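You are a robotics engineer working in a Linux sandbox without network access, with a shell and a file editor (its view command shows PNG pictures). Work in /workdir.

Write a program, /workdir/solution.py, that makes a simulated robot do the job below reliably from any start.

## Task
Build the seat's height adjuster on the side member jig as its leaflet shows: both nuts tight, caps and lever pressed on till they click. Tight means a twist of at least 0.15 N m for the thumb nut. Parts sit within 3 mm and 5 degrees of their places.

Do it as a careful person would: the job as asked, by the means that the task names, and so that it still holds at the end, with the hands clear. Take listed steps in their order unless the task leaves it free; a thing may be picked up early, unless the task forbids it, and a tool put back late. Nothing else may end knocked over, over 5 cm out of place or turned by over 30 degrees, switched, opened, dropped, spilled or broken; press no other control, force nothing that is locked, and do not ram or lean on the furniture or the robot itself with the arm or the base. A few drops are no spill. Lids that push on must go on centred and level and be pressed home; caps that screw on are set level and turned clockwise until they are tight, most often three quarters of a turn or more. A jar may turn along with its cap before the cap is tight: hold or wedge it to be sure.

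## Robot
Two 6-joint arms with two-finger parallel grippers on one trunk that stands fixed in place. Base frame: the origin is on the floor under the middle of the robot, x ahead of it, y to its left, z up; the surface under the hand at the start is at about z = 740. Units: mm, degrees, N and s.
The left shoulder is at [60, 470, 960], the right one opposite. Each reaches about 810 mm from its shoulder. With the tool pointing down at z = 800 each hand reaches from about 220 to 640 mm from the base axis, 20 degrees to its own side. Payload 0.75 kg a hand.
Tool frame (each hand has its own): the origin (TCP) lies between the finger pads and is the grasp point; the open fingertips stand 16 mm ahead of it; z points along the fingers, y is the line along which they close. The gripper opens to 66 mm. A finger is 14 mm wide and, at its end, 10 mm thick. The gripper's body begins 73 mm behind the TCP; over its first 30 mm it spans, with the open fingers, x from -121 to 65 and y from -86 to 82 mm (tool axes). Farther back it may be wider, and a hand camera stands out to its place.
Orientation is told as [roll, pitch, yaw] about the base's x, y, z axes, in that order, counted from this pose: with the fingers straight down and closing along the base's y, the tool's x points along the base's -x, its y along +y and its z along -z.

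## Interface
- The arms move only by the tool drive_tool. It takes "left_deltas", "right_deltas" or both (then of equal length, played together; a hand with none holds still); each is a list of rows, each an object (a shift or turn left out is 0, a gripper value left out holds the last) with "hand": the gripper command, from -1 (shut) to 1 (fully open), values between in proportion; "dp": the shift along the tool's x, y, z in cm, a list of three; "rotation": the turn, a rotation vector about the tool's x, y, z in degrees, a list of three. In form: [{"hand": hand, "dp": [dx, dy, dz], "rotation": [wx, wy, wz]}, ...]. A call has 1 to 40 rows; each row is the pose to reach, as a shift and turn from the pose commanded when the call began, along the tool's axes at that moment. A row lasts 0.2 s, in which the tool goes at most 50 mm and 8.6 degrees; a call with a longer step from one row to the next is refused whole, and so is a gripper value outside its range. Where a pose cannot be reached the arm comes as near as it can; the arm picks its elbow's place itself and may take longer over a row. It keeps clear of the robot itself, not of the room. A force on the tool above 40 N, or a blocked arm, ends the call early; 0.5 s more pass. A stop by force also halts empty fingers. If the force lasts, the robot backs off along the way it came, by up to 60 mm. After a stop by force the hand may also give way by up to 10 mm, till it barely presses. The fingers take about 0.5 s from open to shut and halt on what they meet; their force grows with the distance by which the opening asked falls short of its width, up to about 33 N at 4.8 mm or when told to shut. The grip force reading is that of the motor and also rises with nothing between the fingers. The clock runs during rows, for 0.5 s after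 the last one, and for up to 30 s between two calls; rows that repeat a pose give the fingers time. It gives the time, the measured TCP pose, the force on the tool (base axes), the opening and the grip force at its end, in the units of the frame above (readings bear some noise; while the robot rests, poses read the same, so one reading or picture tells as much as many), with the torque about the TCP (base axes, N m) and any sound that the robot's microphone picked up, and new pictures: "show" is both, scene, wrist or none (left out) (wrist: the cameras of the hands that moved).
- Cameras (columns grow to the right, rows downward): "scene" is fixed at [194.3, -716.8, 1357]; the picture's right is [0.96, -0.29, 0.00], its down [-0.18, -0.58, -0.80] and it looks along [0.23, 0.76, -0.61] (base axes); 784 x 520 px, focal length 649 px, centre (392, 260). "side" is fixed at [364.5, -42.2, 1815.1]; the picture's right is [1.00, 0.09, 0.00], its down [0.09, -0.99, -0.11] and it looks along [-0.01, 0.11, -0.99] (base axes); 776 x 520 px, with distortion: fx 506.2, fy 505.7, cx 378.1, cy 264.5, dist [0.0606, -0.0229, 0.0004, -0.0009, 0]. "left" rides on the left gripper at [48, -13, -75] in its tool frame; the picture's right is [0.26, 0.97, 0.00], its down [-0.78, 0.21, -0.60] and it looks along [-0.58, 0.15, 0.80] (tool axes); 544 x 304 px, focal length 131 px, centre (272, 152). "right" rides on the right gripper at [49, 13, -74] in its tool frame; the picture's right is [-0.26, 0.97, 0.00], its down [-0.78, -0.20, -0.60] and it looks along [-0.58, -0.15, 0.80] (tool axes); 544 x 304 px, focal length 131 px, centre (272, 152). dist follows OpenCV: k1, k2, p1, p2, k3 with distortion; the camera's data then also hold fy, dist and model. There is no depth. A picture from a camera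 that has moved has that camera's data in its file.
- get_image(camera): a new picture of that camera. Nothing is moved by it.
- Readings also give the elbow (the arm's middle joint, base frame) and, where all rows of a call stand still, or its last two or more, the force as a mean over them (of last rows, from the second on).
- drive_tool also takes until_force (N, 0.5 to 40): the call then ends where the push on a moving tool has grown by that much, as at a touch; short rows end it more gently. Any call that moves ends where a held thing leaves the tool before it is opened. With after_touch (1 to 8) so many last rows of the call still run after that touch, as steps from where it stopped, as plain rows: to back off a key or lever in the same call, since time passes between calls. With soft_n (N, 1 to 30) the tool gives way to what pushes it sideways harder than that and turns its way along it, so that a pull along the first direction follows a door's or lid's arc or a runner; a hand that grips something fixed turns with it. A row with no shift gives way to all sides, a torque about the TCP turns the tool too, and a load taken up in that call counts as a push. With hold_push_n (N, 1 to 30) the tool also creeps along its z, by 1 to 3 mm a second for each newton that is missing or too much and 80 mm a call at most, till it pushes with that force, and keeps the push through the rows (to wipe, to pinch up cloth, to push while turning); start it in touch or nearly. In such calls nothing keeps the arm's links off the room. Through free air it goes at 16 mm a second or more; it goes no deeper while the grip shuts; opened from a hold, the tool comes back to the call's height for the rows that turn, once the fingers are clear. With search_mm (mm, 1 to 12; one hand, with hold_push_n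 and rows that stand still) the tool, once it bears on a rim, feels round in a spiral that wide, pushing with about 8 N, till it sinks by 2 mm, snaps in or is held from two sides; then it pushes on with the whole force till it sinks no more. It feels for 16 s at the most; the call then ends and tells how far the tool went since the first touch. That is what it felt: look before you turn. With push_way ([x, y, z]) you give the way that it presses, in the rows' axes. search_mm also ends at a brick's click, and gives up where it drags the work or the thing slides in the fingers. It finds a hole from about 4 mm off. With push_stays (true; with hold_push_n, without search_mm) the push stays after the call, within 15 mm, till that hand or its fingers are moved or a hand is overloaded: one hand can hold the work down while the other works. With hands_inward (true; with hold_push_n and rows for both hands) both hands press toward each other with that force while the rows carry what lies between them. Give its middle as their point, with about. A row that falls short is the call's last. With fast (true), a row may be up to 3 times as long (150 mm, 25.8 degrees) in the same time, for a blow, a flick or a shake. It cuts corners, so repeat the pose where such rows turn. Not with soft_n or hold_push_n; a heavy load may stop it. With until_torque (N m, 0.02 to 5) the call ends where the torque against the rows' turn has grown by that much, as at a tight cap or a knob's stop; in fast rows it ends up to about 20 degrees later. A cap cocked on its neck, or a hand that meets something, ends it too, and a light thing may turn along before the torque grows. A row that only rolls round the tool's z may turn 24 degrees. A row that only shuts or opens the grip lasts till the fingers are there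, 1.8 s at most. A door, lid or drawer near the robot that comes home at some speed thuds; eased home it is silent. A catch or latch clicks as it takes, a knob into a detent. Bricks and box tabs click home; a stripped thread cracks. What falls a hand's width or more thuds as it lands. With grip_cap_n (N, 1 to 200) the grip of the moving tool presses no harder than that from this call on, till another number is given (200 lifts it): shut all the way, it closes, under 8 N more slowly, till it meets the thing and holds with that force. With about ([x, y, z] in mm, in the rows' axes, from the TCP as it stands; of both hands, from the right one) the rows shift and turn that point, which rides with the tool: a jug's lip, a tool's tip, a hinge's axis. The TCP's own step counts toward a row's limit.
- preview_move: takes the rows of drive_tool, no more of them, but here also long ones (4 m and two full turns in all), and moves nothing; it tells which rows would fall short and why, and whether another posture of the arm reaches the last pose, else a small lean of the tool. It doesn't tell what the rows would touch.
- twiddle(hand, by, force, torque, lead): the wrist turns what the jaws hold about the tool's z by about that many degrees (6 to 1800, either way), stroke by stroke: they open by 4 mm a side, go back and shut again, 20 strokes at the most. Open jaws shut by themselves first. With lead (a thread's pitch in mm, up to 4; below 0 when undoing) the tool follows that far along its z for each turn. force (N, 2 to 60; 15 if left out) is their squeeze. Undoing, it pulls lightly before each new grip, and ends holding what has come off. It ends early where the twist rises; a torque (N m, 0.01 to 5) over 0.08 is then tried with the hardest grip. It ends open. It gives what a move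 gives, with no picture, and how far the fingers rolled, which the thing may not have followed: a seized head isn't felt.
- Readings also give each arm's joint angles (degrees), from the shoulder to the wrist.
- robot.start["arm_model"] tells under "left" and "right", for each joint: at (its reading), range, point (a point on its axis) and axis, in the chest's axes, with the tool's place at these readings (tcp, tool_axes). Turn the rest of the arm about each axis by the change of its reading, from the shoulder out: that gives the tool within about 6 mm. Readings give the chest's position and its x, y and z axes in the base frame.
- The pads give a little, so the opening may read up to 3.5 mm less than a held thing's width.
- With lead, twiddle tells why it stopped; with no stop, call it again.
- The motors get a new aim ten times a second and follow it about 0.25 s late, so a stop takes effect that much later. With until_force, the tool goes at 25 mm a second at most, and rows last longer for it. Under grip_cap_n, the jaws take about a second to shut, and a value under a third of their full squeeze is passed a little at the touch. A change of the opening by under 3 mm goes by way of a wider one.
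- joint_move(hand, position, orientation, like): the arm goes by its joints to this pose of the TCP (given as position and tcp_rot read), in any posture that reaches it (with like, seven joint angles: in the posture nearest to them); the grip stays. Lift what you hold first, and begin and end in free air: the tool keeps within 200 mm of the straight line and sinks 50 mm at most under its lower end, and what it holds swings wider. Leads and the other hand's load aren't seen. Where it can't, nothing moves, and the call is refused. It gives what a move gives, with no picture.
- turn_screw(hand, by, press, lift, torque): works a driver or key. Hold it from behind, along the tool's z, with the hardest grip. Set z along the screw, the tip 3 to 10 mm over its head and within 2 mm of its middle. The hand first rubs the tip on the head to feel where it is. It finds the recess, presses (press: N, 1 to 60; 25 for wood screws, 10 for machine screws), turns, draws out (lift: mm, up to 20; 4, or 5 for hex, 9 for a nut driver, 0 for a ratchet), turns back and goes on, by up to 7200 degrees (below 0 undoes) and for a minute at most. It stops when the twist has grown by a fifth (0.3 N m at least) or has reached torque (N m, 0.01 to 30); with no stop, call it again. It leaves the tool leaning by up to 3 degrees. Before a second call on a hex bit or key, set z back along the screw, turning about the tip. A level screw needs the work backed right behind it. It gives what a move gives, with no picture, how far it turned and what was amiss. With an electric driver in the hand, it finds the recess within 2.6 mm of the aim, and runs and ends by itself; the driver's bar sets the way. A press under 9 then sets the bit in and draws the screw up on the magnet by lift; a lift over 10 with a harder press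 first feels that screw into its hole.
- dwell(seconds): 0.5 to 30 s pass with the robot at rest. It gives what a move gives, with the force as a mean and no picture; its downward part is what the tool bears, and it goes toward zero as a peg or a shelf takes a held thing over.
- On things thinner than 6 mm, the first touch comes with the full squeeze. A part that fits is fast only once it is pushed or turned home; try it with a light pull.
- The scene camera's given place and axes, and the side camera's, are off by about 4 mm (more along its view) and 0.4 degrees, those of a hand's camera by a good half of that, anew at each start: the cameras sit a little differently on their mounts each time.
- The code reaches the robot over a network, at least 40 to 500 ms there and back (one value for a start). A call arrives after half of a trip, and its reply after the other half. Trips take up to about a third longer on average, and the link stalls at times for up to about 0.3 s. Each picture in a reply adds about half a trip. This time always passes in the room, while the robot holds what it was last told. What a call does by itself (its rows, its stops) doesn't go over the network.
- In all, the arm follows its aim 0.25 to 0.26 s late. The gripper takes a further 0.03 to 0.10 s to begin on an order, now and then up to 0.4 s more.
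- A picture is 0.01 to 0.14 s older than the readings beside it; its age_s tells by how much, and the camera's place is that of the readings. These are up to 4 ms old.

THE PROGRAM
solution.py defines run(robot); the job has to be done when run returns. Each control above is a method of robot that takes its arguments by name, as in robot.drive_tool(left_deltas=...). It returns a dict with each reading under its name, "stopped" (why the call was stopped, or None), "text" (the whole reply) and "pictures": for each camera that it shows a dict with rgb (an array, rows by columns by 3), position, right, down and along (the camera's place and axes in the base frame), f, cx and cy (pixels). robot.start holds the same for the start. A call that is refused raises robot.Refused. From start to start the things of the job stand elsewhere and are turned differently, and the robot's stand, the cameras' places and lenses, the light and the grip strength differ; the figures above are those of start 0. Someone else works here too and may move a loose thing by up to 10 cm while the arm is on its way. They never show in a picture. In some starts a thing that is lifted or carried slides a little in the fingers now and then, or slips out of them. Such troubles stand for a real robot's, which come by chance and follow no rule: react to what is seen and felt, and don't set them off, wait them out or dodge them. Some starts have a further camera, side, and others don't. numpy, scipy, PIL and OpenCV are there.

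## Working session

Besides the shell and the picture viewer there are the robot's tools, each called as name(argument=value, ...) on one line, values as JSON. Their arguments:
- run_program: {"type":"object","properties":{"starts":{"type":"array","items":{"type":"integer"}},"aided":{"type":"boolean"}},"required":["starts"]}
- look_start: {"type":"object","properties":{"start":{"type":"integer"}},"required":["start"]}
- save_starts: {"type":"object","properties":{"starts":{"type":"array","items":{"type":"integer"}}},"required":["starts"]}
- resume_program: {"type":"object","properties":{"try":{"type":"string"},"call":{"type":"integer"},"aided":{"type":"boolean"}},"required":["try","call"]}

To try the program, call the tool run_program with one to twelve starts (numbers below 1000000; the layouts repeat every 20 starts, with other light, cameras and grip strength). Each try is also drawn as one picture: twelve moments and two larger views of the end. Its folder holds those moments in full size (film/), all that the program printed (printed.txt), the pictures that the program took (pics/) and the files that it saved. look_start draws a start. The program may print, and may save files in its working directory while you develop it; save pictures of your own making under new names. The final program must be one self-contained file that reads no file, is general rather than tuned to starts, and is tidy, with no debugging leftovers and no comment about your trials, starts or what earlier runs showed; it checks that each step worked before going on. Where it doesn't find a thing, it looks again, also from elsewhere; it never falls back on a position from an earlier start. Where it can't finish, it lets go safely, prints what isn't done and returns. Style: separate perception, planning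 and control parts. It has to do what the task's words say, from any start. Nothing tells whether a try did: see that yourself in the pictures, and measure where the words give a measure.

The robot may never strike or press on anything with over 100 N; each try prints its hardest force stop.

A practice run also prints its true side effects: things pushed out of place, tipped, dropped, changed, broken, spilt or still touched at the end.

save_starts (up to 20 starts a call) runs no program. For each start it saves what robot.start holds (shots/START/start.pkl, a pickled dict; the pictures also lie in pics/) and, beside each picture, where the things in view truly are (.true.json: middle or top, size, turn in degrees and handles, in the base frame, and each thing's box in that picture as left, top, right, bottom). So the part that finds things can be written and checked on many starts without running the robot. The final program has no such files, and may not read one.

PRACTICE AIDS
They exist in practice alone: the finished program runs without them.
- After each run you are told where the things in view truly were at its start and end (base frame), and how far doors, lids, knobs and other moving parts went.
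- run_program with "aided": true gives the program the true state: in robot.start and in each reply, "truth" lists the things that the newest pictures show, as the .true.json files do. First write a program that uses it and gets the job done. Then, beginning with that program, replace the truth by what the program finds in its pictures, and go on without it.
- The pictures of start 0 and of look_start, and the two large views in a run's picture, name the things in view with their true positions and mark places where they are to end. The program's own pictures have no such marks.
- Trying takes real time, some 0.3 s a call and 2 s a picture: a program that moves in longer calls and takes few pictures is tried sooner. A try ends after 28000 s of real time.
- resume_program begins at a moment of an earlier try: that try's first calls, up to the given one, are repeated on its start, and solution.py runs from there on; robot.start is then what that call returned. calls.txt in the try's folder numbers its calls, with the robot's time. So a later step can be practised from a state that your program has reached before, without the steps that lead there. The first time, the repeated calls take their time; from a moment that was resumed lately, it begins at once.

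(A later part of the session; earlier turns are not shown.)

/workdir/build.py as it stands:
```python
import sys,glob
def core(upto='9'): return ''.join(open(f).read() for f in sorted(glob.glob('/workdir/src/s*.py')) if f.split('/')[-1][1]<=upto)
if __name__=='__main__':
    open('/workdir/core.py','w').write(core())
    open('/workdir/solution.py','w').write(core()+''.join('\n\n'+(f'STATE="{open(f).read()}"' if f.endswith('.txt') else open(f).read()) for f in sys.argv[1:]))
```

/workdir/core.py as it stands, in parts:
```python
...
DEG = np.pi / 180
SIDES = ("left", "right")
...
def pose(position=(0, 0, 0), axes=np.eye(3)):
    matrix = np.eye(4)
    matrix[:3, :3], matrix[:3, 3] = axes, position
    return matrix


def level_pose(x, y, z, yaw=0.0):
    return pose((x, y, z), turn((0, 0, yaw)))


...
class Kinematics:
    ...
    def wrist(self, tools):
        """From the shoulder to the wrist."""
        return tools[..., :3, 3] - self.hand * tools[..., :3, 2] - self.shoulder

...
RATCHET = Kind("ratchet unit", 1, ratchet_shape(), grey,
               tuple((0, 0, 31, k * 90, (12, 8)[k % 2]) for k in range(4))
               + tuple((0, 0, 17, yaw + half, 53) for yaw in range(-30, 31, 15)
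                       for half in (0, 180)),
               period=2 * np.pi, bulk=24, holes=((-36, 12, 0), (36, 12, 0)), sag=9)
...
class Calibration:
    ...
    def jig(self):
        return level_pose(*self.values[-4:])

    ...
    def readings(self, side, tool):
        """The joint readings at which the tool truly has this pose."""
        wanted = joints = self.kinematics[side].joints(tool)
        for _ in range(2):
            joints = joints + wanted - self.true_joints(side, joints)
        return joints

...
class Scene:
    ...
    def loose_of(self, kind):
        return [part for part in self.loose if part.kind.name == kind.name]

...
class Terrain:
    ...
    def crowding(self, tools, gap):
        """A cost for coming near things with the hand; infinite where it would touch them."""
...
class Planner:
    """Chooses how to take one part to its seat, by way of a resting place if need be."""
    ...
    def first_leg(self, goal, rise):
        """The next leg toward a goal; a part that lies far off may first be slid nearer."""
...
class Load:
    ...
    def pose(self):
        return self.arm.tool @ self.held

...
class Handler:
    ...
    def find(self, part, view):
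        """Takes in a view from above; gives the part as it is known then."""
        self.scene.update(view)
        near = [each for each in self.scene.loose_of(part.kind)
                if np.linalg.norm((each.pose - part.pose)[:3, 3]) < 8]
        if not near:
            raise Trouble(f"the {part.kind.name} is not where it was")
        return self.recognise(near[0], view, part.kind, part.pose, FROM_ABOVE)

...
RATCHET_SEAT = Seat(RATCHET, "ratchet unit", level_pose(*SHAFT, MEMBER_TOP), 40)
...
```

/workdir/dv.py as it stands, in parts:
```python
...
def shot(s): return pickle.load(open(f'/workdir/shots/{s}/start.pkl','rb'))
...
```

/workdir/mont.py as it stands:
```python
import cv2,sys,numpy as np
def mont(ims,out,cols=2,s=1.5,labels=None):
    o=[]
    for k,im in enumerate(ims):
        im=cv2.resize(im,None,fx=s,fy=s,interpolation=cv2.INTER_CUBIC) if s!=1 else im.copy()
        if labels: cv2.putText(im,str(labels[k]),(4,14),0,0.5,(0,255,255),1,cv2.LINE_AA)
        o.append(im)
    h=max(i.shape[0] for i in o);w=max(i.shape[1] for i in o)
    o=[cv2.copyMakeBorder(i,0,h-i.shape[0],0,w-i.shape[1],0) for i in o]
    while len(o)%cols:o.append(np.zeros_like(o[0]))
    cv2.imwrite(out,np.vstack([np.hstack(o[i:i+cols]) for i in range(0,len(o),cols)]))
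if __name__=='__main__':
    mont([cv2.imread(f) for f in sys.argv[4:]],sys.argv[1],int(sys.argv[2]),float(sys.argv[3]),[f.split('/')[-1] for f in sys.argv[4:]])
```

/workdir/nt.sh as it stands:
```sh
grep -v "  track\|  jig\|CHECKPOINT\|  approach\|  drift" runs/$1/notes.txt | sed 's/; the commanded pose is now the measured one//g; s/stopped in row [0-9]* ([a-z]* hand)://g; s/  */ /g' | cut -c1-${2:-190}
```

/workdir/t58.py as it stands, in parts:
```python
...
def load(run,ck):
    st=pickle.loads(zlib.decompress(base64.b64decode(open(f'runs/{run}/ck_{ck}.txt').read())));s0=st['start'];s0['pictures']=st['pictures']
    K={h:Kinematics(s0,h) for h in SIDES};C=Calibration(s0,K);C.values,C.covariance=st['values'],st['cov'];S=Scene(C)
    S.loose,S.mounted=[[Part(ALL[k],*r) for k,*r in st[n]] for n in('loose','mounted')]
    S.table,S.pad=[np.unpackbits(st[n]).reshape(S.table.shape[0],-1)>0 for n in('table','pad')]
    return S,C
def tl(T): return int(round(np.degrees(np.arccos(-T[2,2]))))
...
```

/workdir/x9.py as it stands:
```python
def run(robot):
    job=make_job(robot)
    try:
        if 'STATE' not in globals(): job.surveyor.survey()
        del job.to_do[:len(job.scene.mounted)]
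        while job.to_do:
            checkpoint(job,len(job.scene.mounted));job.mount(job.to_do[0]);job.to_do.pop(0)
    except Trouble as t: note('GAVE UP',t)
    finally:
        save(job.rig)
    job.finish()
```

```bash
cd /workdir; cat t58.py; cat t67.py; cat src/s5_control.py | head -150
```

```text
from dv import *
import base64,zlib
ALL=KINDS+(LYING_NUT,UPTURNED_NUT,HEELED_NUT)
def load(run,ck):
    st=pickle.loads(zlib.decompress(base64.b64decode(open(f'runs/{run}/ck_{ck}.txt').read())));s0=st['start'];s0['pictures']=st['pictures']
    K={h:Kinematics(s0,h) for h in SIDES};C=Calibration(s0,K);C.values,C.covariance=st['values'],st['cov'];S=Scene(C)
    S.loose,S.mounted=[[Part(ALL[k],*r) for k,*r in st[n]] for n in('loose','mounted')]
    S.table,S.pad=[np.unpackbits(st[n]).reshape(S.table.shape[0],-1)>0 for n in('table','pad')]
    return S,C
def tl(T): return int(round(np.degrees(np.arccos(-T[2,2]))))
def show(T,marks=()):
    im=cv2.applyColorMap((T.heights*4).clip(0,255).astype(np.uint8),cv2.COLORMAP_JET);im=cv2.resize(im,None,fx=3,fy=3,interpolation=cv2.INTER_NEAREST)
    for p in marks: cv2.circle(im,tuple((((p[:2]-T.scene.places[0,0])/2+.5)*3).astype(int).tolist()),1,(255,255,255),-1)
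    return im[::-1]
if __name__=='__main__':
    S,C=load(sys.argv[1],2);p=S.loose_of(TOOTHED_LINK)[0];P=Planner(S,p);goal=C.jig@LINK_SEATS[0].pose
    print(C.values[:6]/DEG,C.values[14:20]/DEG,p.pose[:3,3],C.jig[:3,3])
    for sl in(np.eye(4),)+p.kind.slides:
        r=p.pose@sl;T=Planner(S,p,p.kind.tugs)
        print(P.terrain.leaves_room(p.kind.shape,r),'tug',T.level_leg(p.pose,r,15).cost,'free',T.costs('left',r,T.spins,15).min(),'bar',P.costs('left',r,P.ways,15,15).min(),'free',P.costs('left',r,P.ways,15).min(),'lift',P.lifting(r,goal,22.7).cost)
    cv2.imwrite('v/a.png',show(P.terrain,carry(p.pose,p.kind.shape.points))[400:1200])
# planner feasibility for parts dropped level along their way
from t10 import *
rng=np.random.default_rng(int(sys.argv[1]));res={}
for s in map(int,sys.argv[2:]):
    st=shot(s);K={h:Kinematics(st,h) for h in SIDES};C=Calibration(st,K);C.values[-4:-2]=J[s][:2];S=Scene(C)
    for t in truth(s):
        if t['name'] in KN: S.loose.append(Part(KN[t['name']],mypose(t)))
    x,y=np.moveaxis(S.places,2,0);S.table=(x>232)&(y<J[s][1]+450)&~((x>J[s][0]+285)&(abs(y-J[s][1]-60)<230))
    for p in S.loose:
        if p.kind.stored:S.table&=~(abs(S.local(p.pose)-(0,-8))<(90,45)).all(2)
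    for k,seat,rise in SEATS:
        goal=C.jig@seat;p=min([p for p in S.loose if p.kind is k],key=lambda p:np.linalg.norm(p.middle-goal[:3,3]));a=p.pose.copy();S.vacate(p)
        for n in range(4*k.large):
            u=rng.uniform(.1,.95);T=Terrain(S)
            xy=(1-u)*a[:2,3]+u*goal[:2,3]+rng.normal(0,8,2);yaw=yaw_of(a)+u*wrapped(yaw_of(goal)-yaw_of(a))+rng.normal(0,.2)
            at=level_pose(*xy,0,yaw);P=carry(at,k.shape.points);h=T.at(T.heights,P);h=np.where((h>30)&(k is not LEVER),26,np.minimum(h,56))
            # rests on the lowest plane above the terrain
            from scipy.optimize import linprog
            c=carry(at,np.r_[k.balance,0.])[:2];A=np.c_[P[:,:2]-c,np.ones(len(P))];r=linprog([0,0,1],-A,-h,bounds=[(-.5,.5)]*2+[(0,60)]).x
            nrm=unit(np.r_[-r[:2],1]);R=turn(unit(np.cross((0,0,1),nrm)+1e-12)*np.arccos(nrm[2]));p.pose=pose(np.r_[c,TABLE_Z+r[2]],R)@pose(np.r_[-c,0])@at
            S.loose.append(p);t0=time.time();leg=Planner(S,p).first_leg(goal,rise+5);S.loose.remove(p)
            res.setdefault(k.name,[]).append(leg.cost)
            if leg.cost>45: print(s,k.name,'u %.2f'%u,(inverse(C.jig)@p.pose)[:3,3].round(),'yaw %d'%(yaw/DEG),'tilt',(p.pose[2,:2]/DEG).round(),'cost %.0f'%leg.cost,'%.0fs'%(time.time()-t0),flush=True)
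        p.pose=goal;S.mounted.append(p)
for k,v in res.items(): v=np.array(v);print(k,len(v),'inf',np.isinf(v).sum(),'>25',(v>25).sum())


# ======================================================================================
# Control
# ======================================================================================

class Rig:
    """The robot, its latest readings and what is known of its errors."""

    def __init__(self, robot):
        self.robot, self.reply, self.clicked = robot, robot.start, False
        kinematics = {side: Kinematics(robot.start, side) for side in SIDES}
        self.calibration = Calibration(robot.start, kinematics)
        self.arms = {side: Arm(self, side, kinematics[side]) for side in SIDES}
        self.active = self.arms[SIDES[0]]

    def call(self, control, **arguments):
        try:
            self.reply = getattr(self.robot, control)(**arguments)
        except self.robot.Refused as refusal:
            raise Trouble(f"{control} was refused: {refusal}") from refusal
        self.listen(self.reply)
        return self.reply

    def picture(self, side):
        reply = self.robot.get_image(camera=side)
        self.listen(reply)
        return reply["pictures"][side]

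    def listen(self, reply):
        sounds = str(reply.get("heard", ""))
        self.clicked = "snap" in sounds or "click" in sounds or self.clicked and "pop" not in sounds

    def use(self, side):
        """Gives one arm the room over the table."""
        for arm in self.arms.values():
            if arm.side != side and not arm.parked:
                arm.park()
        self.active = self.arms[side]
        self.active.parked = False
        return self.active


class Arm:
    """Moves one soft arm.

    Friction lets a joint rest anywhere in a band round its aim, so an aim lies ahead of its
    goal by half that band. `command` is the pose last commanded, or None where the robot has
    changed it.
    """
    ROW_SHIFT, ROW_TURN, ROW_ROLL, MOST_ROWS = 45.0, 8 * DEG, 22 * DEG, 40
    GENTLE, FIRM = 9, 200

    def __init__(self, rig, side, kinematics):
        self.rig, self.side, self.kinematics = rig, side, kinematics
        self.calibration = rig.calibration
        self.sign = 1 if side == "left" else -1
        self.command, self.opening, self.parked = None, 66, False
        self.lens = carry(inverse(read_pose(rig.reply, side)), rig.reply["pictures"][side]["position"])

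    # ---- readings

    @property
    def joints(self):
        return self.kinematics.joints(read_pose(self.rig.reply, self.side))

    @property
    def tool(self):
        return self.calibration.tool(self.side, self.joints)

    @property
    def gap(self):
        return self.rig.reply[self.side + "_finger_gap"]

    @property
    def holding(self):
        return self.gap > 3 and self.opening == 0

    @property
    def force(self):
        return np.array(self.rig.reply[self.side + "_wrist_force"])

    @property
    def twist(self):
        """The torque against a clockwise roll of the tool, in N m."""
        return -self.tool[:3, 2] @ self.rig.reply[self.side + "_ft_torque"]

    def look(self):
        """A view taken with the arm at rest."""
        for _ in range(4):
            picture = self.rig.picture(self.side)
            lens = carry(read_pose(self.rig.reply, self.side), self.lens)
            note('   drift', np.linalg.norm(picture["position"] - lens))
            if np.linalg.norm(picture["position"] - lens) < 1:
                break
            self.rig.call("dwell", seconds=0.6)
        view = View(picture, self.side, self.joints, self.gap)
        view.cover_fingers(self.calibration.mount(self.side))
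        self.calibration.place_camera(view)
        return view

    # ---- friction

    def aim(self, joints, lean):
        """The aim under which the arm rests at these joints, leaning from -1 to 1 in each band."""
        load = self.kinematics.leverage(joints)[0]
        droop = np.array([0, 0.2 - 1.65 * load, -0.35, 0, 0, 0])
        band = np.array([0.16, 0.45 + 0.75 * load, 0.4, 0.12, 0.16, 0.19])
        return joints + (droop + lean * band) * DEG

    @property
    def lean(self):
        if self.command is None:
            return np.zeros(6)
        middle = self.aim(self.joints, 0)
        return (self.kinematics.joints(self.command) - middle) / (self.aim(self.joints, 1) - middle)

    # ---- commands

    def row(self, twist=np.zeros(6), gap=None):
        row = {"dp": (twist[:3] / 10).tolist(), "rotation": (twist[3:] / DEG).tolist()}
        if gap is not None:
            row["hand"], self.opening = float(np.clip(gap / 33 - 1, -1, 1)), gap
        return row

    def drive(self, rows, **options):
        reply = self.rig.call("drive_tool", **{self.side + "_deltas": rows}, **options)
        if reply["stopped"] or "hold_push_n" in options or "out of reach" in reply["text"]:
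            self.command = None
        return reply

    def send(self, aims, gap=None, **options):
        """Plays a list of joint aims; tells why it was stopped, if it was."""
        known = self.command is not None
        before = self.command if known else self.kinematics.tool(self.aim(self.joints, 0))
        poses, last = [], before
        for aim in aims:
            step = twist_between(last, self.kinematics.tool(aim))
            count = int(1 + max(np.linalg.norm(step[:3]) / self.ROW_SHIFT,
                                np.linalg.norm(step[3:]) / self.ROW_TURN))
            poses += [twisted(last, step * (k + 1) / count) for k in range(count)]
            last = poses[-1]
        for first in range(0, len(poses), self.MOST_ROWS):
            batch = poses[first:first + self.MOST_ROWS]
            rows = [self.row(twist_between(before, at), gap) for at in batch]
            stopped = self.drive(rows, **options)["stopped"]
            if stopped:
                return stopped
            before = batch[-1]
        self.command = last if known and self.command is not None else None
```

View /workdir/runs/040_start427/film.png

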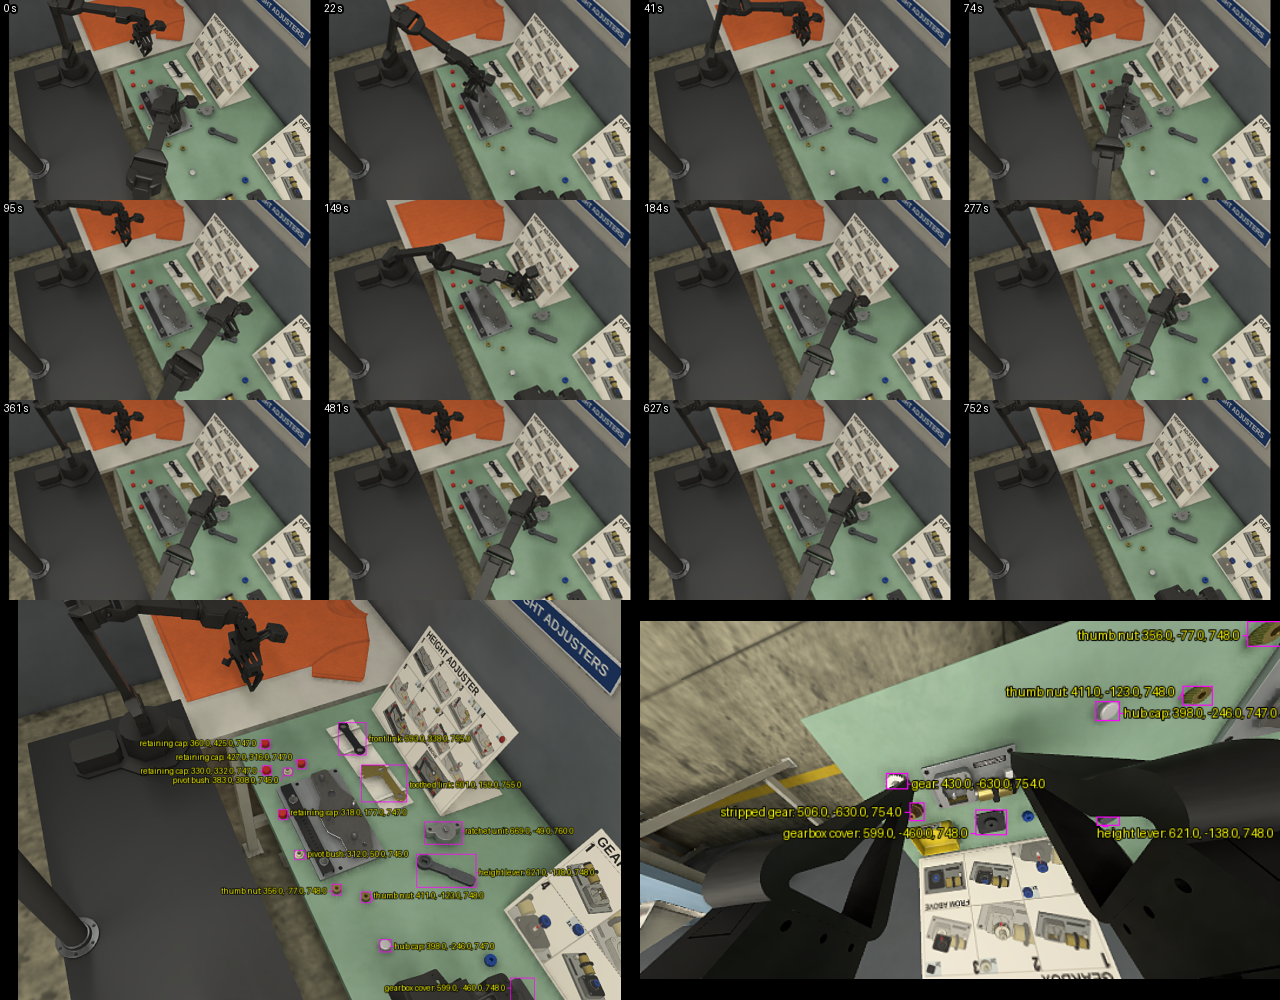

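```bash
cd /workdir; cat dv.py; cat > t80.py <<'E'
from t58 import *
S,C=load('040_start427',0)
st=shot(7)
for h in SIDES: print(st['arm_model'][h]['range'])
K=C.kinematics['right'];print(K.hand,K.upper_arm,K.forearm,K.shoulder)
p=S.loose_of(RATCHET)[0];p.pose=level_pose(669,-48,740,-103*DEG)
P=Planner(S,p)
for side in SIDES:
  tools=p.pose@P.hands
  j=C.readings(side,tools)/DEG
  span=np.linalg.norm(C.kinematics[side].wrist(tools),axis=-1)
  for i in np.argsort(span)[:10]: print(side,P.widths[i],tl(tools[i]),span[i].round(),j[i].round(),P.terrain.crowding(tools[i],P.widths[i]+8))
E
python3 t80.py
```

```text
# offline helpers
import build,pickle,sys
if open('/workdir/core.py').read()!=build.core(): open('/workdir/core.py','w').write(build.core())
from core import *
from mont import mont
np.set_printoptions(precision=2,suppress=True,linewidth=200)
def shot(s): return pickle.load(open(f'/workdir/shots/{s}/start.pkl','rb'))
def mkview(rep,h,K): return View(rep['pictures'][h],h,K[h].joints(read_pose(rep,h)),rep[h+'_finger_gap'])
def draw(v,items=(),s=3,crop=None,cover=False,gamma=1):
    im=(255*(v.rgb[:,:,::-1]/255.)**gamma).astype(np.uint8)
    if cover: im=im.copy(); im[v.covered>0,0]=150
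    im=cv2.resize(im,None,fx=s,fy=s,interpolation=cv2.INTER_CUBIC)
    for i,(sh,at,*o) in enumerate(items):
        P=carry(at,sh.points[v.visible(sh,at,*o)])
        for u in v.pixels(P): cv2.circle(im,tuple(np.round(((u+.5)*s-.5)*16).astype(int).tolist()),14,[(0,255,255),(255,0,255),(255,255,0)][i%3],-1,cv2.LINE_AA,4)
    return im if crop is None else im[int(max(0,crop[1])*s):int(crop[3]*s),int(max(0,crop[0])*s):int(crop[2]*s)]
def getrun(name):
    d=pickle.load(open(f'/workdir/runs/{name}/log.pkl','rb'));st=d['start']
    K={h:Kinematics(st,h) for h in SIDES};C=Calibration(st,K);C.values=d['values'];C.sightings=d['sightings'];V={}
    for i,e in enumerate(d['log']):
        if e['kind']=='view':
            if e['picture']['rgb'].ndim==1: e['picture']['rgb']=cv2.imdecode(e['picture']['rgb'],1)
            v=View(e['picture'],e['side'],e['joints'],e['gap']);m=C.mount(v.side);v.cover_fingers(m);v.camera=C.tool(v.side,v.joints)@m;v.e=e;V[i]=v
    return d,C,V
def around(v,p,r=60,s=4,items=(),gamma=.8):
    u=v.pixels(carry(inverse(v.camera),np.array([p],float)))[0];return draw(v,items,s,(u[0]-r,u[1]-r*.75,u[0]+r,u[1]+r*.75),gamma=gamma)
def refit(C,V,fingers=True):
    C.sightings=[];K=C.kinematics
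    for h in SIDES:
        for v in [v for v in V.values() if v.side==h and v.gap>60][:3]:
            at,cov=C.expect(h);f=v.fit(Fingers(v.gap),at,cov,(8,6,4,3,2,1.5))
            if f.agreement>.85:C.sightings.append((h,None,f.pose,np.linalg.solve(np.eye(6)+f.information@C.wobble(h,f.pose),f.information),f.pull*0))
    fits=[]
    for v in V.values():
        at,cov=C.expect(v.side,v.joints);f=v.fit(JIG,at,C.wobble(v.side,at)*25,(3,2,1.5))
        if f.agreement>.7 and f.seen>60: fits.append((v,f))
    for v,f in fits:
        blur=np.eye(6)+f.information@C.wobble(v.side,f.pose);C.sightings.append((v.side,v.joints,f.pose,np.linalg.solve(blur,f.information),np.linalg.solve(blur,f.pull)))
    for _ in range(4): C.add(v.side,v.joints,Fit(f.pose))
    for v in V.values(): v.camera=C.tool(v.side,v.joints)@C.mount(v.side)
def ortho(v,T,z,x0,x1,y0,y1,res=.2,grid=10):
    x,y=np.meshgrid(np.arange(x0,x1,res),np.arange(y1,y0,-res));u=v.pixels(carry(inverse(v.camera)@T,np.dstack([x,y,0*x+z]))).astype(np.float32)
    im=cv2.remap((255*(v.rgb[:,:,::-1]/255.)**.8).astype(np.uint8),u[...,0],u[...,1],cv2.INTER_CUBIC)
    for a in range(int(np.ceil(x0/grid))*grid,x1,grid):
        for b in range(int(np.ceil(y0/grid))*grid,y1,grid): cv2.circle(im,(int((a-x0)/res),int((y1-b)/res)),2 if a==0 or b==0 else 1,(0,0,255),-1)
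    return imTraceback (most recent call last):
  File "/workdir/t80.py", line 2, in <module>
    S,C=load('040_start427',0)
        ~~~~^^^^^^^^^^^^^^^^^^
  File "/workdir/t58.py", line 5, in load
    st=pickle.loads(zlib.decompress(base64.b64decode(open(f'runs/{run}/ck_{ck}.txt').read())));s0=st['start'];s0['pictures']=st['pictures']
                                                     ~~~~^^^^^^^^^^^^^^^^^^^^^^^^^^^
FileNotFoundError: [Errno 2] No such file or directory: 'runs/040_start427/ck_0.txt'
```

```bash
cd /workdir; ls runs/*_start427 -d; ls runs/03[78]_start427; sed -i "s/040_start427',0/$(ls -d runs/03*_start427 | tail -1 | cut -d/ -f2)',0/" t80.py; python3 t80.py; sed -n 150,290p src/s5_control.py
```

```text
runs/037_start427
runs/040_start427
calls.txt
ck_0.txt
ck_1.txt
ck_10.txt
ck_11.txt
ck_12.txt
ck_2.txt
ck_3.txt
ck_4.txt
ck_5.txt
ck_6.txt
ck_7.txt
ck_8.txt
ck_9.txt
film
film.png
log.pkl
notes.txt
pics
printed.txt
solution.py
[[-175.0, 175.0], [-104.0, 70.0], [0.0, 0.0], [2.0, 178.0], [-175.0, 175.0], [-105.0, 126.0], [-175.0, 175.0]]
[[-175.0, 175.0], [-104.0, 70.0], [0.0, 0.0], [2.0, 178.0], [-175.0, 175.0], [-105.0, 126.0], [-175.0, 175.0]]
199.7132694639993 305.86037664267656 300.05372852207654 [  60. -470.  960.]
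left 8.0 44 673.0 [-45.  92.   0.  26.  52. -42.] 0.0
left 53.0 44 682.0 [-33.  93.   0. -35.  54.  53.] inf
left 8.0 40 682.0 [-45.  91.   0.  22.  55. -39.] 0.0
left 53.0 40 690.0 [-33.  92.   0. -31.  57.  49.] inf
left 8.0 35 694.0 [-44.  90.   0.  18.  59. -36.] 0.0
left 53.0 35 701.0 [-34.  92.   0. -26.  61.  46.] inf
left 8.0 30 708.0 [-44.  90.   0.  14.  64. -33.] 0.0
left 53.0 44 710.0 [-31.  93.   0. -42.  64.  68.] inf
left 53.0 30 713.0 [-35.  91.   0. -22.  65.  43.] inf
left 53.0 40 716.0 [-32.  92.   0. -38.  66.  66.] inf
right 53.0 44 600.0 [ 32.  86.  16.  19.  36. -31.] 0.0
right 53.0 40 610.0 [ 32.  93.  -0.  13.  48. -25.] 0.0
right 53.0 44 615.0 [ 28.  94.  -0.  30.  51. -50.] 0.0
right 53.0 35 624.0 [ 32.  92.  -0.  11.  54. -23.] 0.0
right 53.0 40 624.0 [ 29.  93.  -0.  26.  54. -46.] 0.0
right 53.0 35 636.0 [ 30.  92.  -0.  21.  59. -43.] 0.0
right 53.0 30 639.0 [ 33.  91.  -0.   9.  60. -21.] 0.0
right 12.0 44 640.0 [ 26.  92.  -0.  38.  62. -66.] 0.0
right 53.0 44 641.0 [ 26.  94.  -0.  39.  61. -67.] 0.0
right 12.0 40 647.0 [ 27.  92.  -0.  34.  64. -63.] 0.0
        self.command = last if known and self.command is not None else None
        return None

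    def only_let_go(self, stopped):
        """Whether a stop says no more than that open fingers have parted from a thing."""
        return bool(stopped) and self.opening > 0 and "left the tool" in stopped

    def check(self, stopped):
        if stopped:
            raise Trouble(f"the {self.side} arm was stopped: {stopped}")

    def set_command(self, aim):
        """Commands a near aim outright, which is more exact than rows and makes it known again."""
        tool = self.kinematics.tool(aim)
        angles = Rotation.from_matrix(tool[:3, :3] @ TOOL_DOWN).as_euler("xyz", degrees=True)
        try:
            reply = self.rig.call("joint_move", hand=self.side, position=tool[:3, 3].tolist(),
                                  orientation=angles.tolist(),
                                  like=list(self.rig.reply[self.side + "_joint angles"]))
        except Trouble:
            return self.send([aim])
        self.command = None if reply["stopped"] else tool
        return reply["stopped"]

    def aims_along(self, path):
        aims, lean, last = [], self.lean.clip(-1, 1), self.joints
        for joints in path:
            lean = np.clip(lean + (joints - last) / (0.1 * DEG), -1, 1)
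            aims.append(self.aim(joints, lean))
            last = joints
        return aims + aims[-1:]

    def posture(self, tool):
        """The readings for a true pose, or for one nearer by, so that the elbow stays bent."""
        joints = self.calibration.readings(self.side, within_reach(self.kinematics, tool, 605))
        return self.kinematics.joints(within_reach(self.kinematics, self.kinematics.tool(joints)))

    def move(self, *tools, gap=None, pace=36.0):
        """Goes through these true poses in free air, easing in and out of each."""
        for _ in range(2):
            path = [self.joints]
            for tool in tools:
                path += sweep(self.kinematics, path[-1], self.posture(tool), pace)
            aims = self.aims_along(path[1:])
            stopped = self.send(aims, gap)
            if not self.only_let_go(stopped):
                break
        self.check(stopped)
        if self.command is None:
            self.set_command(aims[-1])

    def way_to(self, tool):
        """The true poses that a move to this one passes, close together."""
        path = [self.joints] + sweep(self.kinematics, self.joints, self.posture(tool), 10)
        return np.array([self.calibration.tool(self.side, joints) for joints in path])

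    @staticmethod
    def aloft(tool):
        """The pose at the height at which an empty hand travels."""
        tips = carry(tool, (3, 0, FINGERTIP_Z))[2]
        return raised(tool, max(0, TRAVEL_Z - tips))

    def park(self):
        self.move(self.aloft(self.tool), hand_pose(350, 480 * self.sign, 950))
        self.parked = True

    def approach(self, tool, points, across, along, rise=7.0):
        """Comes down to a pose, again if need be, until these points of the tool are close enough."""
        offset = np.zeros(3)
        for attempt in range(10):
            goal = pose(offset) @ tool
            for step in (raised(goal, rise), goal):
                self.check(self.set_command(self.aims_along([self.posture(step)])[0]))
            misses = carry(tool, points) - carry(self.tool, points)
            miss, slack = misses.mean(0), 1 + 0.02 * attempt * (attempt + 3)
            note('   approach', attempt, miss, np.linalg.norm(misses[:, :2], axis=1).max())
            if (np.linalg.norm(misses[:, :2], axis=1).max() < across * slack
                    and abs(miss[2]) < along * slack):
                return
            if miss[2] < -rise:
                break
            offset = np.clip(offset + miss / min(attempt + 2.5, 4), -6, 6)
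        raise Trouble(f"the {self.side} hand did not get to its place")

    def lower(self, depth):
        """Goes on straight down; a joint that is under way keeps the lead of its aim."""
        start, lean = self.joints, self.lean
        step = self.calibration.readings(self.side, raised(self.tool, -depth)) - start
        way = np.sign(step) * (abs(step) > 0.1 * DEG)
        lean = np.where(way == 0, lean, way * np.clip(way * lean, 0.7, 1.5))
        if depth < 12:
            self.set_command(self.aim(start + step, lean))
        else:
            shares = np.linspace(0, 1, 2 + int(depth / 4))[1:]
            self.send([self.aim(start + share * step, lean) for share in (*shares, 1)])

    def push(self, force, rows=3, **options):
        """Presses straight down for a while."""
        way = (self.tool[2, :3] * -1).tolist()
        return self.drive([self.row()] * rows, hold_push_n=force, push_way=way, **options)

    def open(self, gap):
        self.drive([self.row(gap=gap)])

    def grip(self, force=FIRM):
        self.drive([self.row(gap=0)], grip_cap_n=force)

    def hold(self, tool):
        """Aims at a near pose, whatever its roll, for the arm to creep to while its wrist rolls.

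        Half the friction is gone then.
        """
        joints = self.joints
        goal = np.r_[self.calibration.readings(self.side, tool)[:5], joints[5]]
        aim = self.aim(goal, 0.5 * np.clip((goal - joints) / (0.15 * DEG), -1, 1))
        if self.command is None:
            self.set_command(aim)
        else:
            self.check(self.send([aim]))

    def roll_to(self, angle):
        """Turns the last joint alone."""
        for _ in range(2):
            way = np.eye(6)[5] * (angle - self.joints[5])
            shares = np.linspace(0, 1, 2 + int(abs(way[5]) / self.ROW_ROLL))[1:]
            if self.command is not None:
                self.command = twisted(self.command, way)
            stopped = self.drive([self.row(way * share) for share in shares])["stopped"]
            if not self.only_let_go(stopped):
                break
        self.check(stopped)
```

```bash
cd /workdir; for r in runs/03[3-9]_* runs/040_*; do f=$r/notes.txt; [ -f $f ] && { a=$(grep -m3 "not where it was" $f | cut -d' ' -f1,4- | sed 's/ is not where it was//' | tr '\n' ';'); [ -n "$a" ] && echo "$r $a"; }; done; cat runs/040_start427/printed.txt | head -20
```

```text
runs/033_start308 288 thumb nut;
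runs/034_start403 51 pivot bush 119.7;215 toothed link 421.9;225 toothed link 454.7;
runs/034_start404 65 pivot bush 165.0;231 front link 479.0;387 retaining cap 767.4;
runs/034_start406 90 pivot bush 201.5;191 toothed link 478.8;250 toothed link 680.2;
runs/034_start407 559 height lever 1022.7;605 hub cap 1118.1;
runs/034_start413 422 thumb nut 693.4;
runs/034_start415 71 pivot bush 156.2;136 toothed link 284.1;161 toothed link 359.3;
runs/035_start406 75 toothed link;87 toothed link;99 toothed link;
runs/035_start415 130 toothed link;142 toothed link;150 toothed link;
runs/036_start403 89 pivot bush 184.2;
runs/036_start412 221 pivot bush 379.5;389 pivot bush 646.7;556 pivot bush 898.4;
runs/036_start414 45 pivot bush 119.4;
runs/036_start415 67 pivot bush 152.9;
runs/037_start412 518 height lever 1031.0;561 hub cap 1129.3;
runs/037_start421 176 retaining cap 323.5;
runs/037_start423 103 pivot bush 223.5;109 pivot bush 241.6;117 pivot bush 264.9;
runs/038_start420 46 pivot bush 120.5;
runs/038_start423 89 pivot bush 198.5;162 toothed link 352.4;172 toothed link 383.0;
runs/038_start425 225 ratchet unit 403.2;
runs/038_start429 252 height lever 448.6;270 height lever 492.6;286 height lever 530.8;
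runs/038_start433 45 pivot bush 113.0;
runs/038_start437 287 ratchet unit 665.2;299 ratchet unit 697.5;311 ratchet unit 729.5;
runs/039_start501 72 pivot bush 147.5;245 retaining cap 416.4;
runs/039_start504 46 pivot bush 109.8;98 pivot bush 198.7;110 pivot bush 229.8;
runs/039_start505 87 toothed link 205.2;197 retaining cap 420.0;272 ratchet unit 550.6;
runs/039_start508 503 height lever 897.7;
runs/039_start510 62 pivot bush 164.6;237 retaining cap 546.4;
runs/040_start427 50 ratchet unit 137.3;
ratchet unit: the ratchet unit is not where it was
ratchet unit: no grasp takes the ratchet unit to its place
ratchet unit: no grasp takes the ratchet unit to its place
ratchet unit: no grasp takes the ratchet unit to its place
ratchet unit: no grasp takes the ratchet unit to its place
ratchet unit: no grasp takes the ratchet unit to its place
ratchet unit: no grasp takes the ratchet unit to its place
ratchet unit: no grasp takes the ratchet unit to its place
ratchet unit: no grasp takes the ratchet unit to its place
ratchet unit: no grasp takes the ratchet unit to its place
ratchet unit: no grasp takes the ratchet unit to its place
ratchet unit: no grasp takes the ratchet unit to its place
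Not done: ratchet unit
```

```bash
cd /workdir; for r in 039_start505 038_start425 039_start508 039_start510 039_start501 037_start421 037_start412 034_start407; do echo == $r; sh nt.sh $r 150 | grep -B2 -A3 "not where it was" | grep -v "^--" | cut -c1-130 | head -30; done
```

```text
== 039_start505
85 toothed link left cost 13.18 tilt 12.0 True [540.88 86.92 753.43] w 35.5 False slide
87 review toothed link 0.28 0.55
87 TROUBLE the toothed link is not where it was 205.2
89 toothed link left cost 13.06 tilt 12.0 True [531.22 77.04 752.45] w 35.5 False slide
98 slid [-0.11 -0.18 0.07 0.03 -0.03 0.29] [ 7.4 -6.4 -6. ]
100 toothed link left cost 9.98 tilt 18.0 True [502.76 86.23 752.45] w 22.0 False 
193 SEATED cap on the rear pivot False 0.77 [ 0.54 -0.45 0.03] 0.97 409.2
193 cap on the front pivot left cost 0.41 tilt 0.0 False [335.33 323.48 739.86] w 24.0 False 
197 TROUBLE the retaining cap is not where it was 420.0
201 cap on the front pivot left cost 0.41 tilt 0.0 False [387.6 342.06 739.85] w 24.0 False 
209 route [387. 341. 27.] [391. 236. 43.] [392. 200. 62.] [393. 175. 66.]
212 miss [-0.89 0.72 16.7 0.33 0.76 -0. ] held [ 0.09 0.2 20.25]
269 ratchet unit right cost 4.58 tilt 18.0 False [ 538.41 -107.95 740.42] w 53.0 False 
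272 review ratchet unit 0.17 0.86
272 TROUBLE the ratchet unit is not where it was 550.6
274 ratchet unit right cost 4.53 tilt 18.0 False [ 530.74 -112.1 739.68] w 53.0 False 
282 route [ 531. -111. 51.] [483. -55. 68.] [463. -32. 90.] [418. 16. 106.] [394. 42. 106.]
284 miss [-1.05 -1.41 42.9 0.03 0.76 0.36] held [ 7.75 0.3 34. ]
== 038_start425
222 ratchet unit right cost 4.55 tilt 18.0 False [ 538.74 -107.23 740.52] w 53.0 False 
225 review ratchet unit 0.22 0.84
225 TROUBLE the ratchet unit is not where it was 403.2
227 ratchet unit right cost 4.5 tilt 18.0 False [ 529.82 -111.31 739.44] w 53.0 False 
236 DROP ratchet unit 25 29 [ 32.75 -25.35 82.2 ]
238 TROUBLE dropped on purpose 425.9
== 039_start508
501 SEATED nut on the near stud False 0.98 [-0.17 -0.27 -0.2 ] 0.63 892.8
501 lever right cost 5.83 tilt 24.0 False [ 482.25 -169.79 739.88] w 19.0 False 
503 TROUBLE the height lever is not where it was 897.7
515 located height lever 5 0.87 [ 535.34 -145.68 739.77] [-0.15 0.11]
515 lever right cost 5.72 tilt 24.0 False [ 535.34 -145.68 739.77] w 19.0 False 
523 route [ 522. -139. 30.] [517. -65. 37.] [514. -54. 45.] [488. 3. 68.] [473. 23. 86.] [466. 32. 90.] [408. 75. 90.]
== 039_start510
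59 bush on the rear pivot right cost 0.39 tilt 0.0 False [305.97 2.81 766. ] w 16.0 False 
62 review pivot bush 0.45 0.91
62 TROUBLE the pivot bush is not where it was 164.6
75 bush on the rear pivot right cost 0.38 tilt 0.0 False [307.21 1.69 766.04] w 16.0 False 
82 bush at [-0.53 -0.55 4.41]
83 half shut [-0.75 -1.42 1.51] 21.0
232 SEATED cap on the rear pivot False 0.67 [ 0.03 -0.32 -1.96] 1.37 531.2
232 cap on the front pivot left cost 0.43 tilt 0.0 False [368.77 225.34 739.89] w 24.0 False 
237 TROUBLE the retaining cap is not where it was 546.4
241 cap on the front pivot left cost 0.42 tilt 0.0 False [316.37 221.87 739.93] w 24.0 False 
249 route [317. 221. 27.] [373. 123. 45.] [387. 99. 62.] [403. 72. 66.]
252 miss [-3.88 1.12 13.09 -0.07 1.68 0. ] held [ 3.06 0.01 20.99]
== 039_start501
70 bush on the rear pivot left cost 2.84 tilt 15.0 False [452.01 31.88 769.46] w 16.0 False 
72 review pivot bush 0.33 0.01
72 TROUBLE the pivot bush is not where it was 147.5
76 SEATED bush on the rear pivot True 0.59 [1.12 1.73 3.79] 1.74 154.3
78 SEATED bush on the rear pivot True 0.45 [-0.35 0.73 3.01] 0.8 156.6
88 bush on the rear pivot left cost 1.47 tilt 9.0 False [457.26 63.72 766.06] w 16.0 False 
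241 SEATED cap on the rear pivot False 0.74 [ 0.26 -0.36 -0.07] 0.82 406.9
241 cap on the front pivot left cost 0.4 tilt 0.0 False [332.92 302.57 739.89] w 24.0 False 
245 TROUBLE the retaining cap is not where it was 416.4
249 cap on the front pivot left cost 0.4 tilt 0.0 False [409.21 339.02 739.89] w 24.0 False 
257 route [409. 340. 26.] [430. 280. 43.] [439. 254. 61.] [447. 231. 65.]
260 miss [-4.92 0.54 13.38 -0.19 2.58 0. ] held [-0.31 0.23 19.7 ]
== 037_start421
172 SEATED cap on the rear pivot False 0.74 [0.27 0.13 0.09] 0.74 314.2
172 cap on the front pivot left cost 0.4 tilt 0.0 False [332.72 300.53 739.91] w 24.0 False 
176 TROUBLE the retaining cap is not where it was 323.5
180 cap on the front pivot left cost 0.4 tilt 0.0 False [427.41 316.54 739.82] w 24.0 False 
188 route [428. 315. 27.] [442. 255. 61.] [448. 230. 65.]
191 miss [-0.96 0.4 14.25 -0.03 1.23 0. ] held [ 1.35 0.26 20.1 ]
== 037_start412
506 SEATED nut on the near stud False 0.93 [-0.26 -0.46 -0.16] 2.0 1000.0
506 lever right cost 0.76 tilt 0.0 False [ 510.63 -340.57 740.05] w 19.0 False 
518 TROUBLE the height lever is not where it was 1031.0
522 lever right cost 0.76 tilt 0.0 False [ 567.8 -333.7 740.03] w 19.0 False 
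528 slope height lever 0.83 0.84 [ 614.55 -358.22 742.05] [-0.33 0.9 ]
542 route [ 570. -337. 26.] [ 524. -280. 41.] [ 485. -229. 86.] [ 397. -112. 87.]
557 SEATED lever False 0.74 [-0.84 -0.22 0.8 ] 1.94 1118.3
557 hub cap right cost 0.91 tilt 8.0 False [ 244.11 -325.56 739.85] w 26.0 False 
561 TROUBLE the hub cap is not where it was 1129.3
565 hub cap right cost 0.91 tilt 8.0 False [ 246.21 -327.08 739.79] w 26.0 False 
573 route [ 246. -326. 35.] [ 279. -289. 70.] [ 327. -236. 70.] [ 349. -213. 73.] [ 367. -193. 92.] [ 396. -162. 95.]
576 miss [-1.63 -0.69 10.76 -1.69 3.12 0.05] held [ 0.07 0.04 23.97]
== 034_start407
540 route [586. -95. 33.] [487. -61. 39.] [476. -66. 49.] [446. -87. 73.] [ 422. -111. 73.] [ 396. -148. 72.] [ 380. -181. 42.]
551 lever left cost 8.02 tilt 30.0 False [ 353.98 -136.97 740. ] w 19.0 False
559 TROUBLE the height lever is not where it was 1022.7
564 lever left cost 8.13 tilt 30.0 False [ 357.59 -136.38 739.64] w 19.0 False
581 route [ 362. -144. 49.] [ 367. -129. 60.] [385. -71. 65.] [407. 2. 78.] [410. 13. 86.] [448. 143. 87.]
587 miss [ 3. -0.45 14.92 0.32 -0.18 -0.19] held [-39.52 0.18 45.11]
602 SEATED lever False 0.66 [-0. -0.12 0.13] 1.59 1103.0
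602 hub cap right cost 7.4 tilt 35.0 False [ 399.12 -248.45 739.64] w 26.0 False
605 TROUBLE the hub cap is not where it was 1118.1
609 hub cap right cost 7.4 tilt 35.0 False [ 394.13 -245.03 739.76] w 26.0 False
617 route [ 395. -247. 34.] [ 520. -118. 53.] [474. 68. 94.] [448. 95. 97.]
621 miss [-1.42 -0.64 10.08 -0.59 0.4 0. ] held [ 6.71 -0.45 25.32]
```

```bash
cd /workdir; cp -r src src_040; cat ed.py; cat x18.py; cat > t80.py <<'E'
from t58 import *
import time
S,C=load('037_start427',8)
p=S.loose_of(RATCHET)[0];goal=C.jig@RATCHET_SEAT.pose
for off,h in ((0,17),(6,20),(10,21),(13,22)):
  RATCHET.spares=tuple((-off*np.cos(y*DEG),-off*np.sin(y*DEG),h,y,2*np.sqrt(26.7**2-max(0,off-3)**2)) for y in (*range(-30,31,15),*range(150,211,15)))
  out=[]
  for x,y,yaw in ((669,-48,-103),(660,-48,-103),(650,-48,-103),(640,-48,-103),(669,-48,-80),(650,-48,-80),(630,-48,-80),(650,-20,-60),(630,-20,-60)):
    p.pose=level_pose(x,y,740,yaw*DEG);t0=time.time()
    leg=Planner(S,p).first_leg(goal,45);out.append('%.0f%s'%(leg.cost,leg.side[:1]))
  print(off,out,time.time()-t0)
E
python3 t80.py
```

```text
def sub(f,a,b,n=1):
    f='/workdir/src/'+f if f[0]=='s' and f[1].isdigit() else f
    s=open(f).read();assert s.count(a)>=1,(f,a);open(f,'w').write(s.replace(a,b) if n==0 else s.replace(a,b,n))
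def cut(f,a,b,new):
    f='/workdir/src/'+f;s=open(f).read();i=s.index(a);j=s.index(b,i+1) if b else len(s);open(f,'w').write(s[:i]+new+s[j:])
def run(robot):
    job=make_job(robot)
    job.to_do=[RATCHET_SEAT]
    try:
        job.surveyor.survey();job.mount(job.to_do[0]);job.to_do.pop(0)
    except Trouble as t: note('GAVE UP',t)
    finally:
        save(job.rig)
    job.finish()
0 ['infl', 'infl', '22r', '22r', 'infl', 'infl', '16r', 'infl', 'infl'] 5.5608837604522705
6 ['infl', '48r', '22r', '22r', 'infl', 'infl', '16r', 'infl', 'infl'] 5.887158632278442
10 ['infl', '48r', '22r', '22r', 'infl', 'infl', '16r', 'infl', 'infl'] 5.693535566329956
13 ['50r', '48r', '22r', '22r', 'infl', 'infl', '16r', 'infl', 'infl'] 6.45322322845459
```

```bash
cd /workdir; python3 build.py dev.py x9.py
```

```text
(no output)
```

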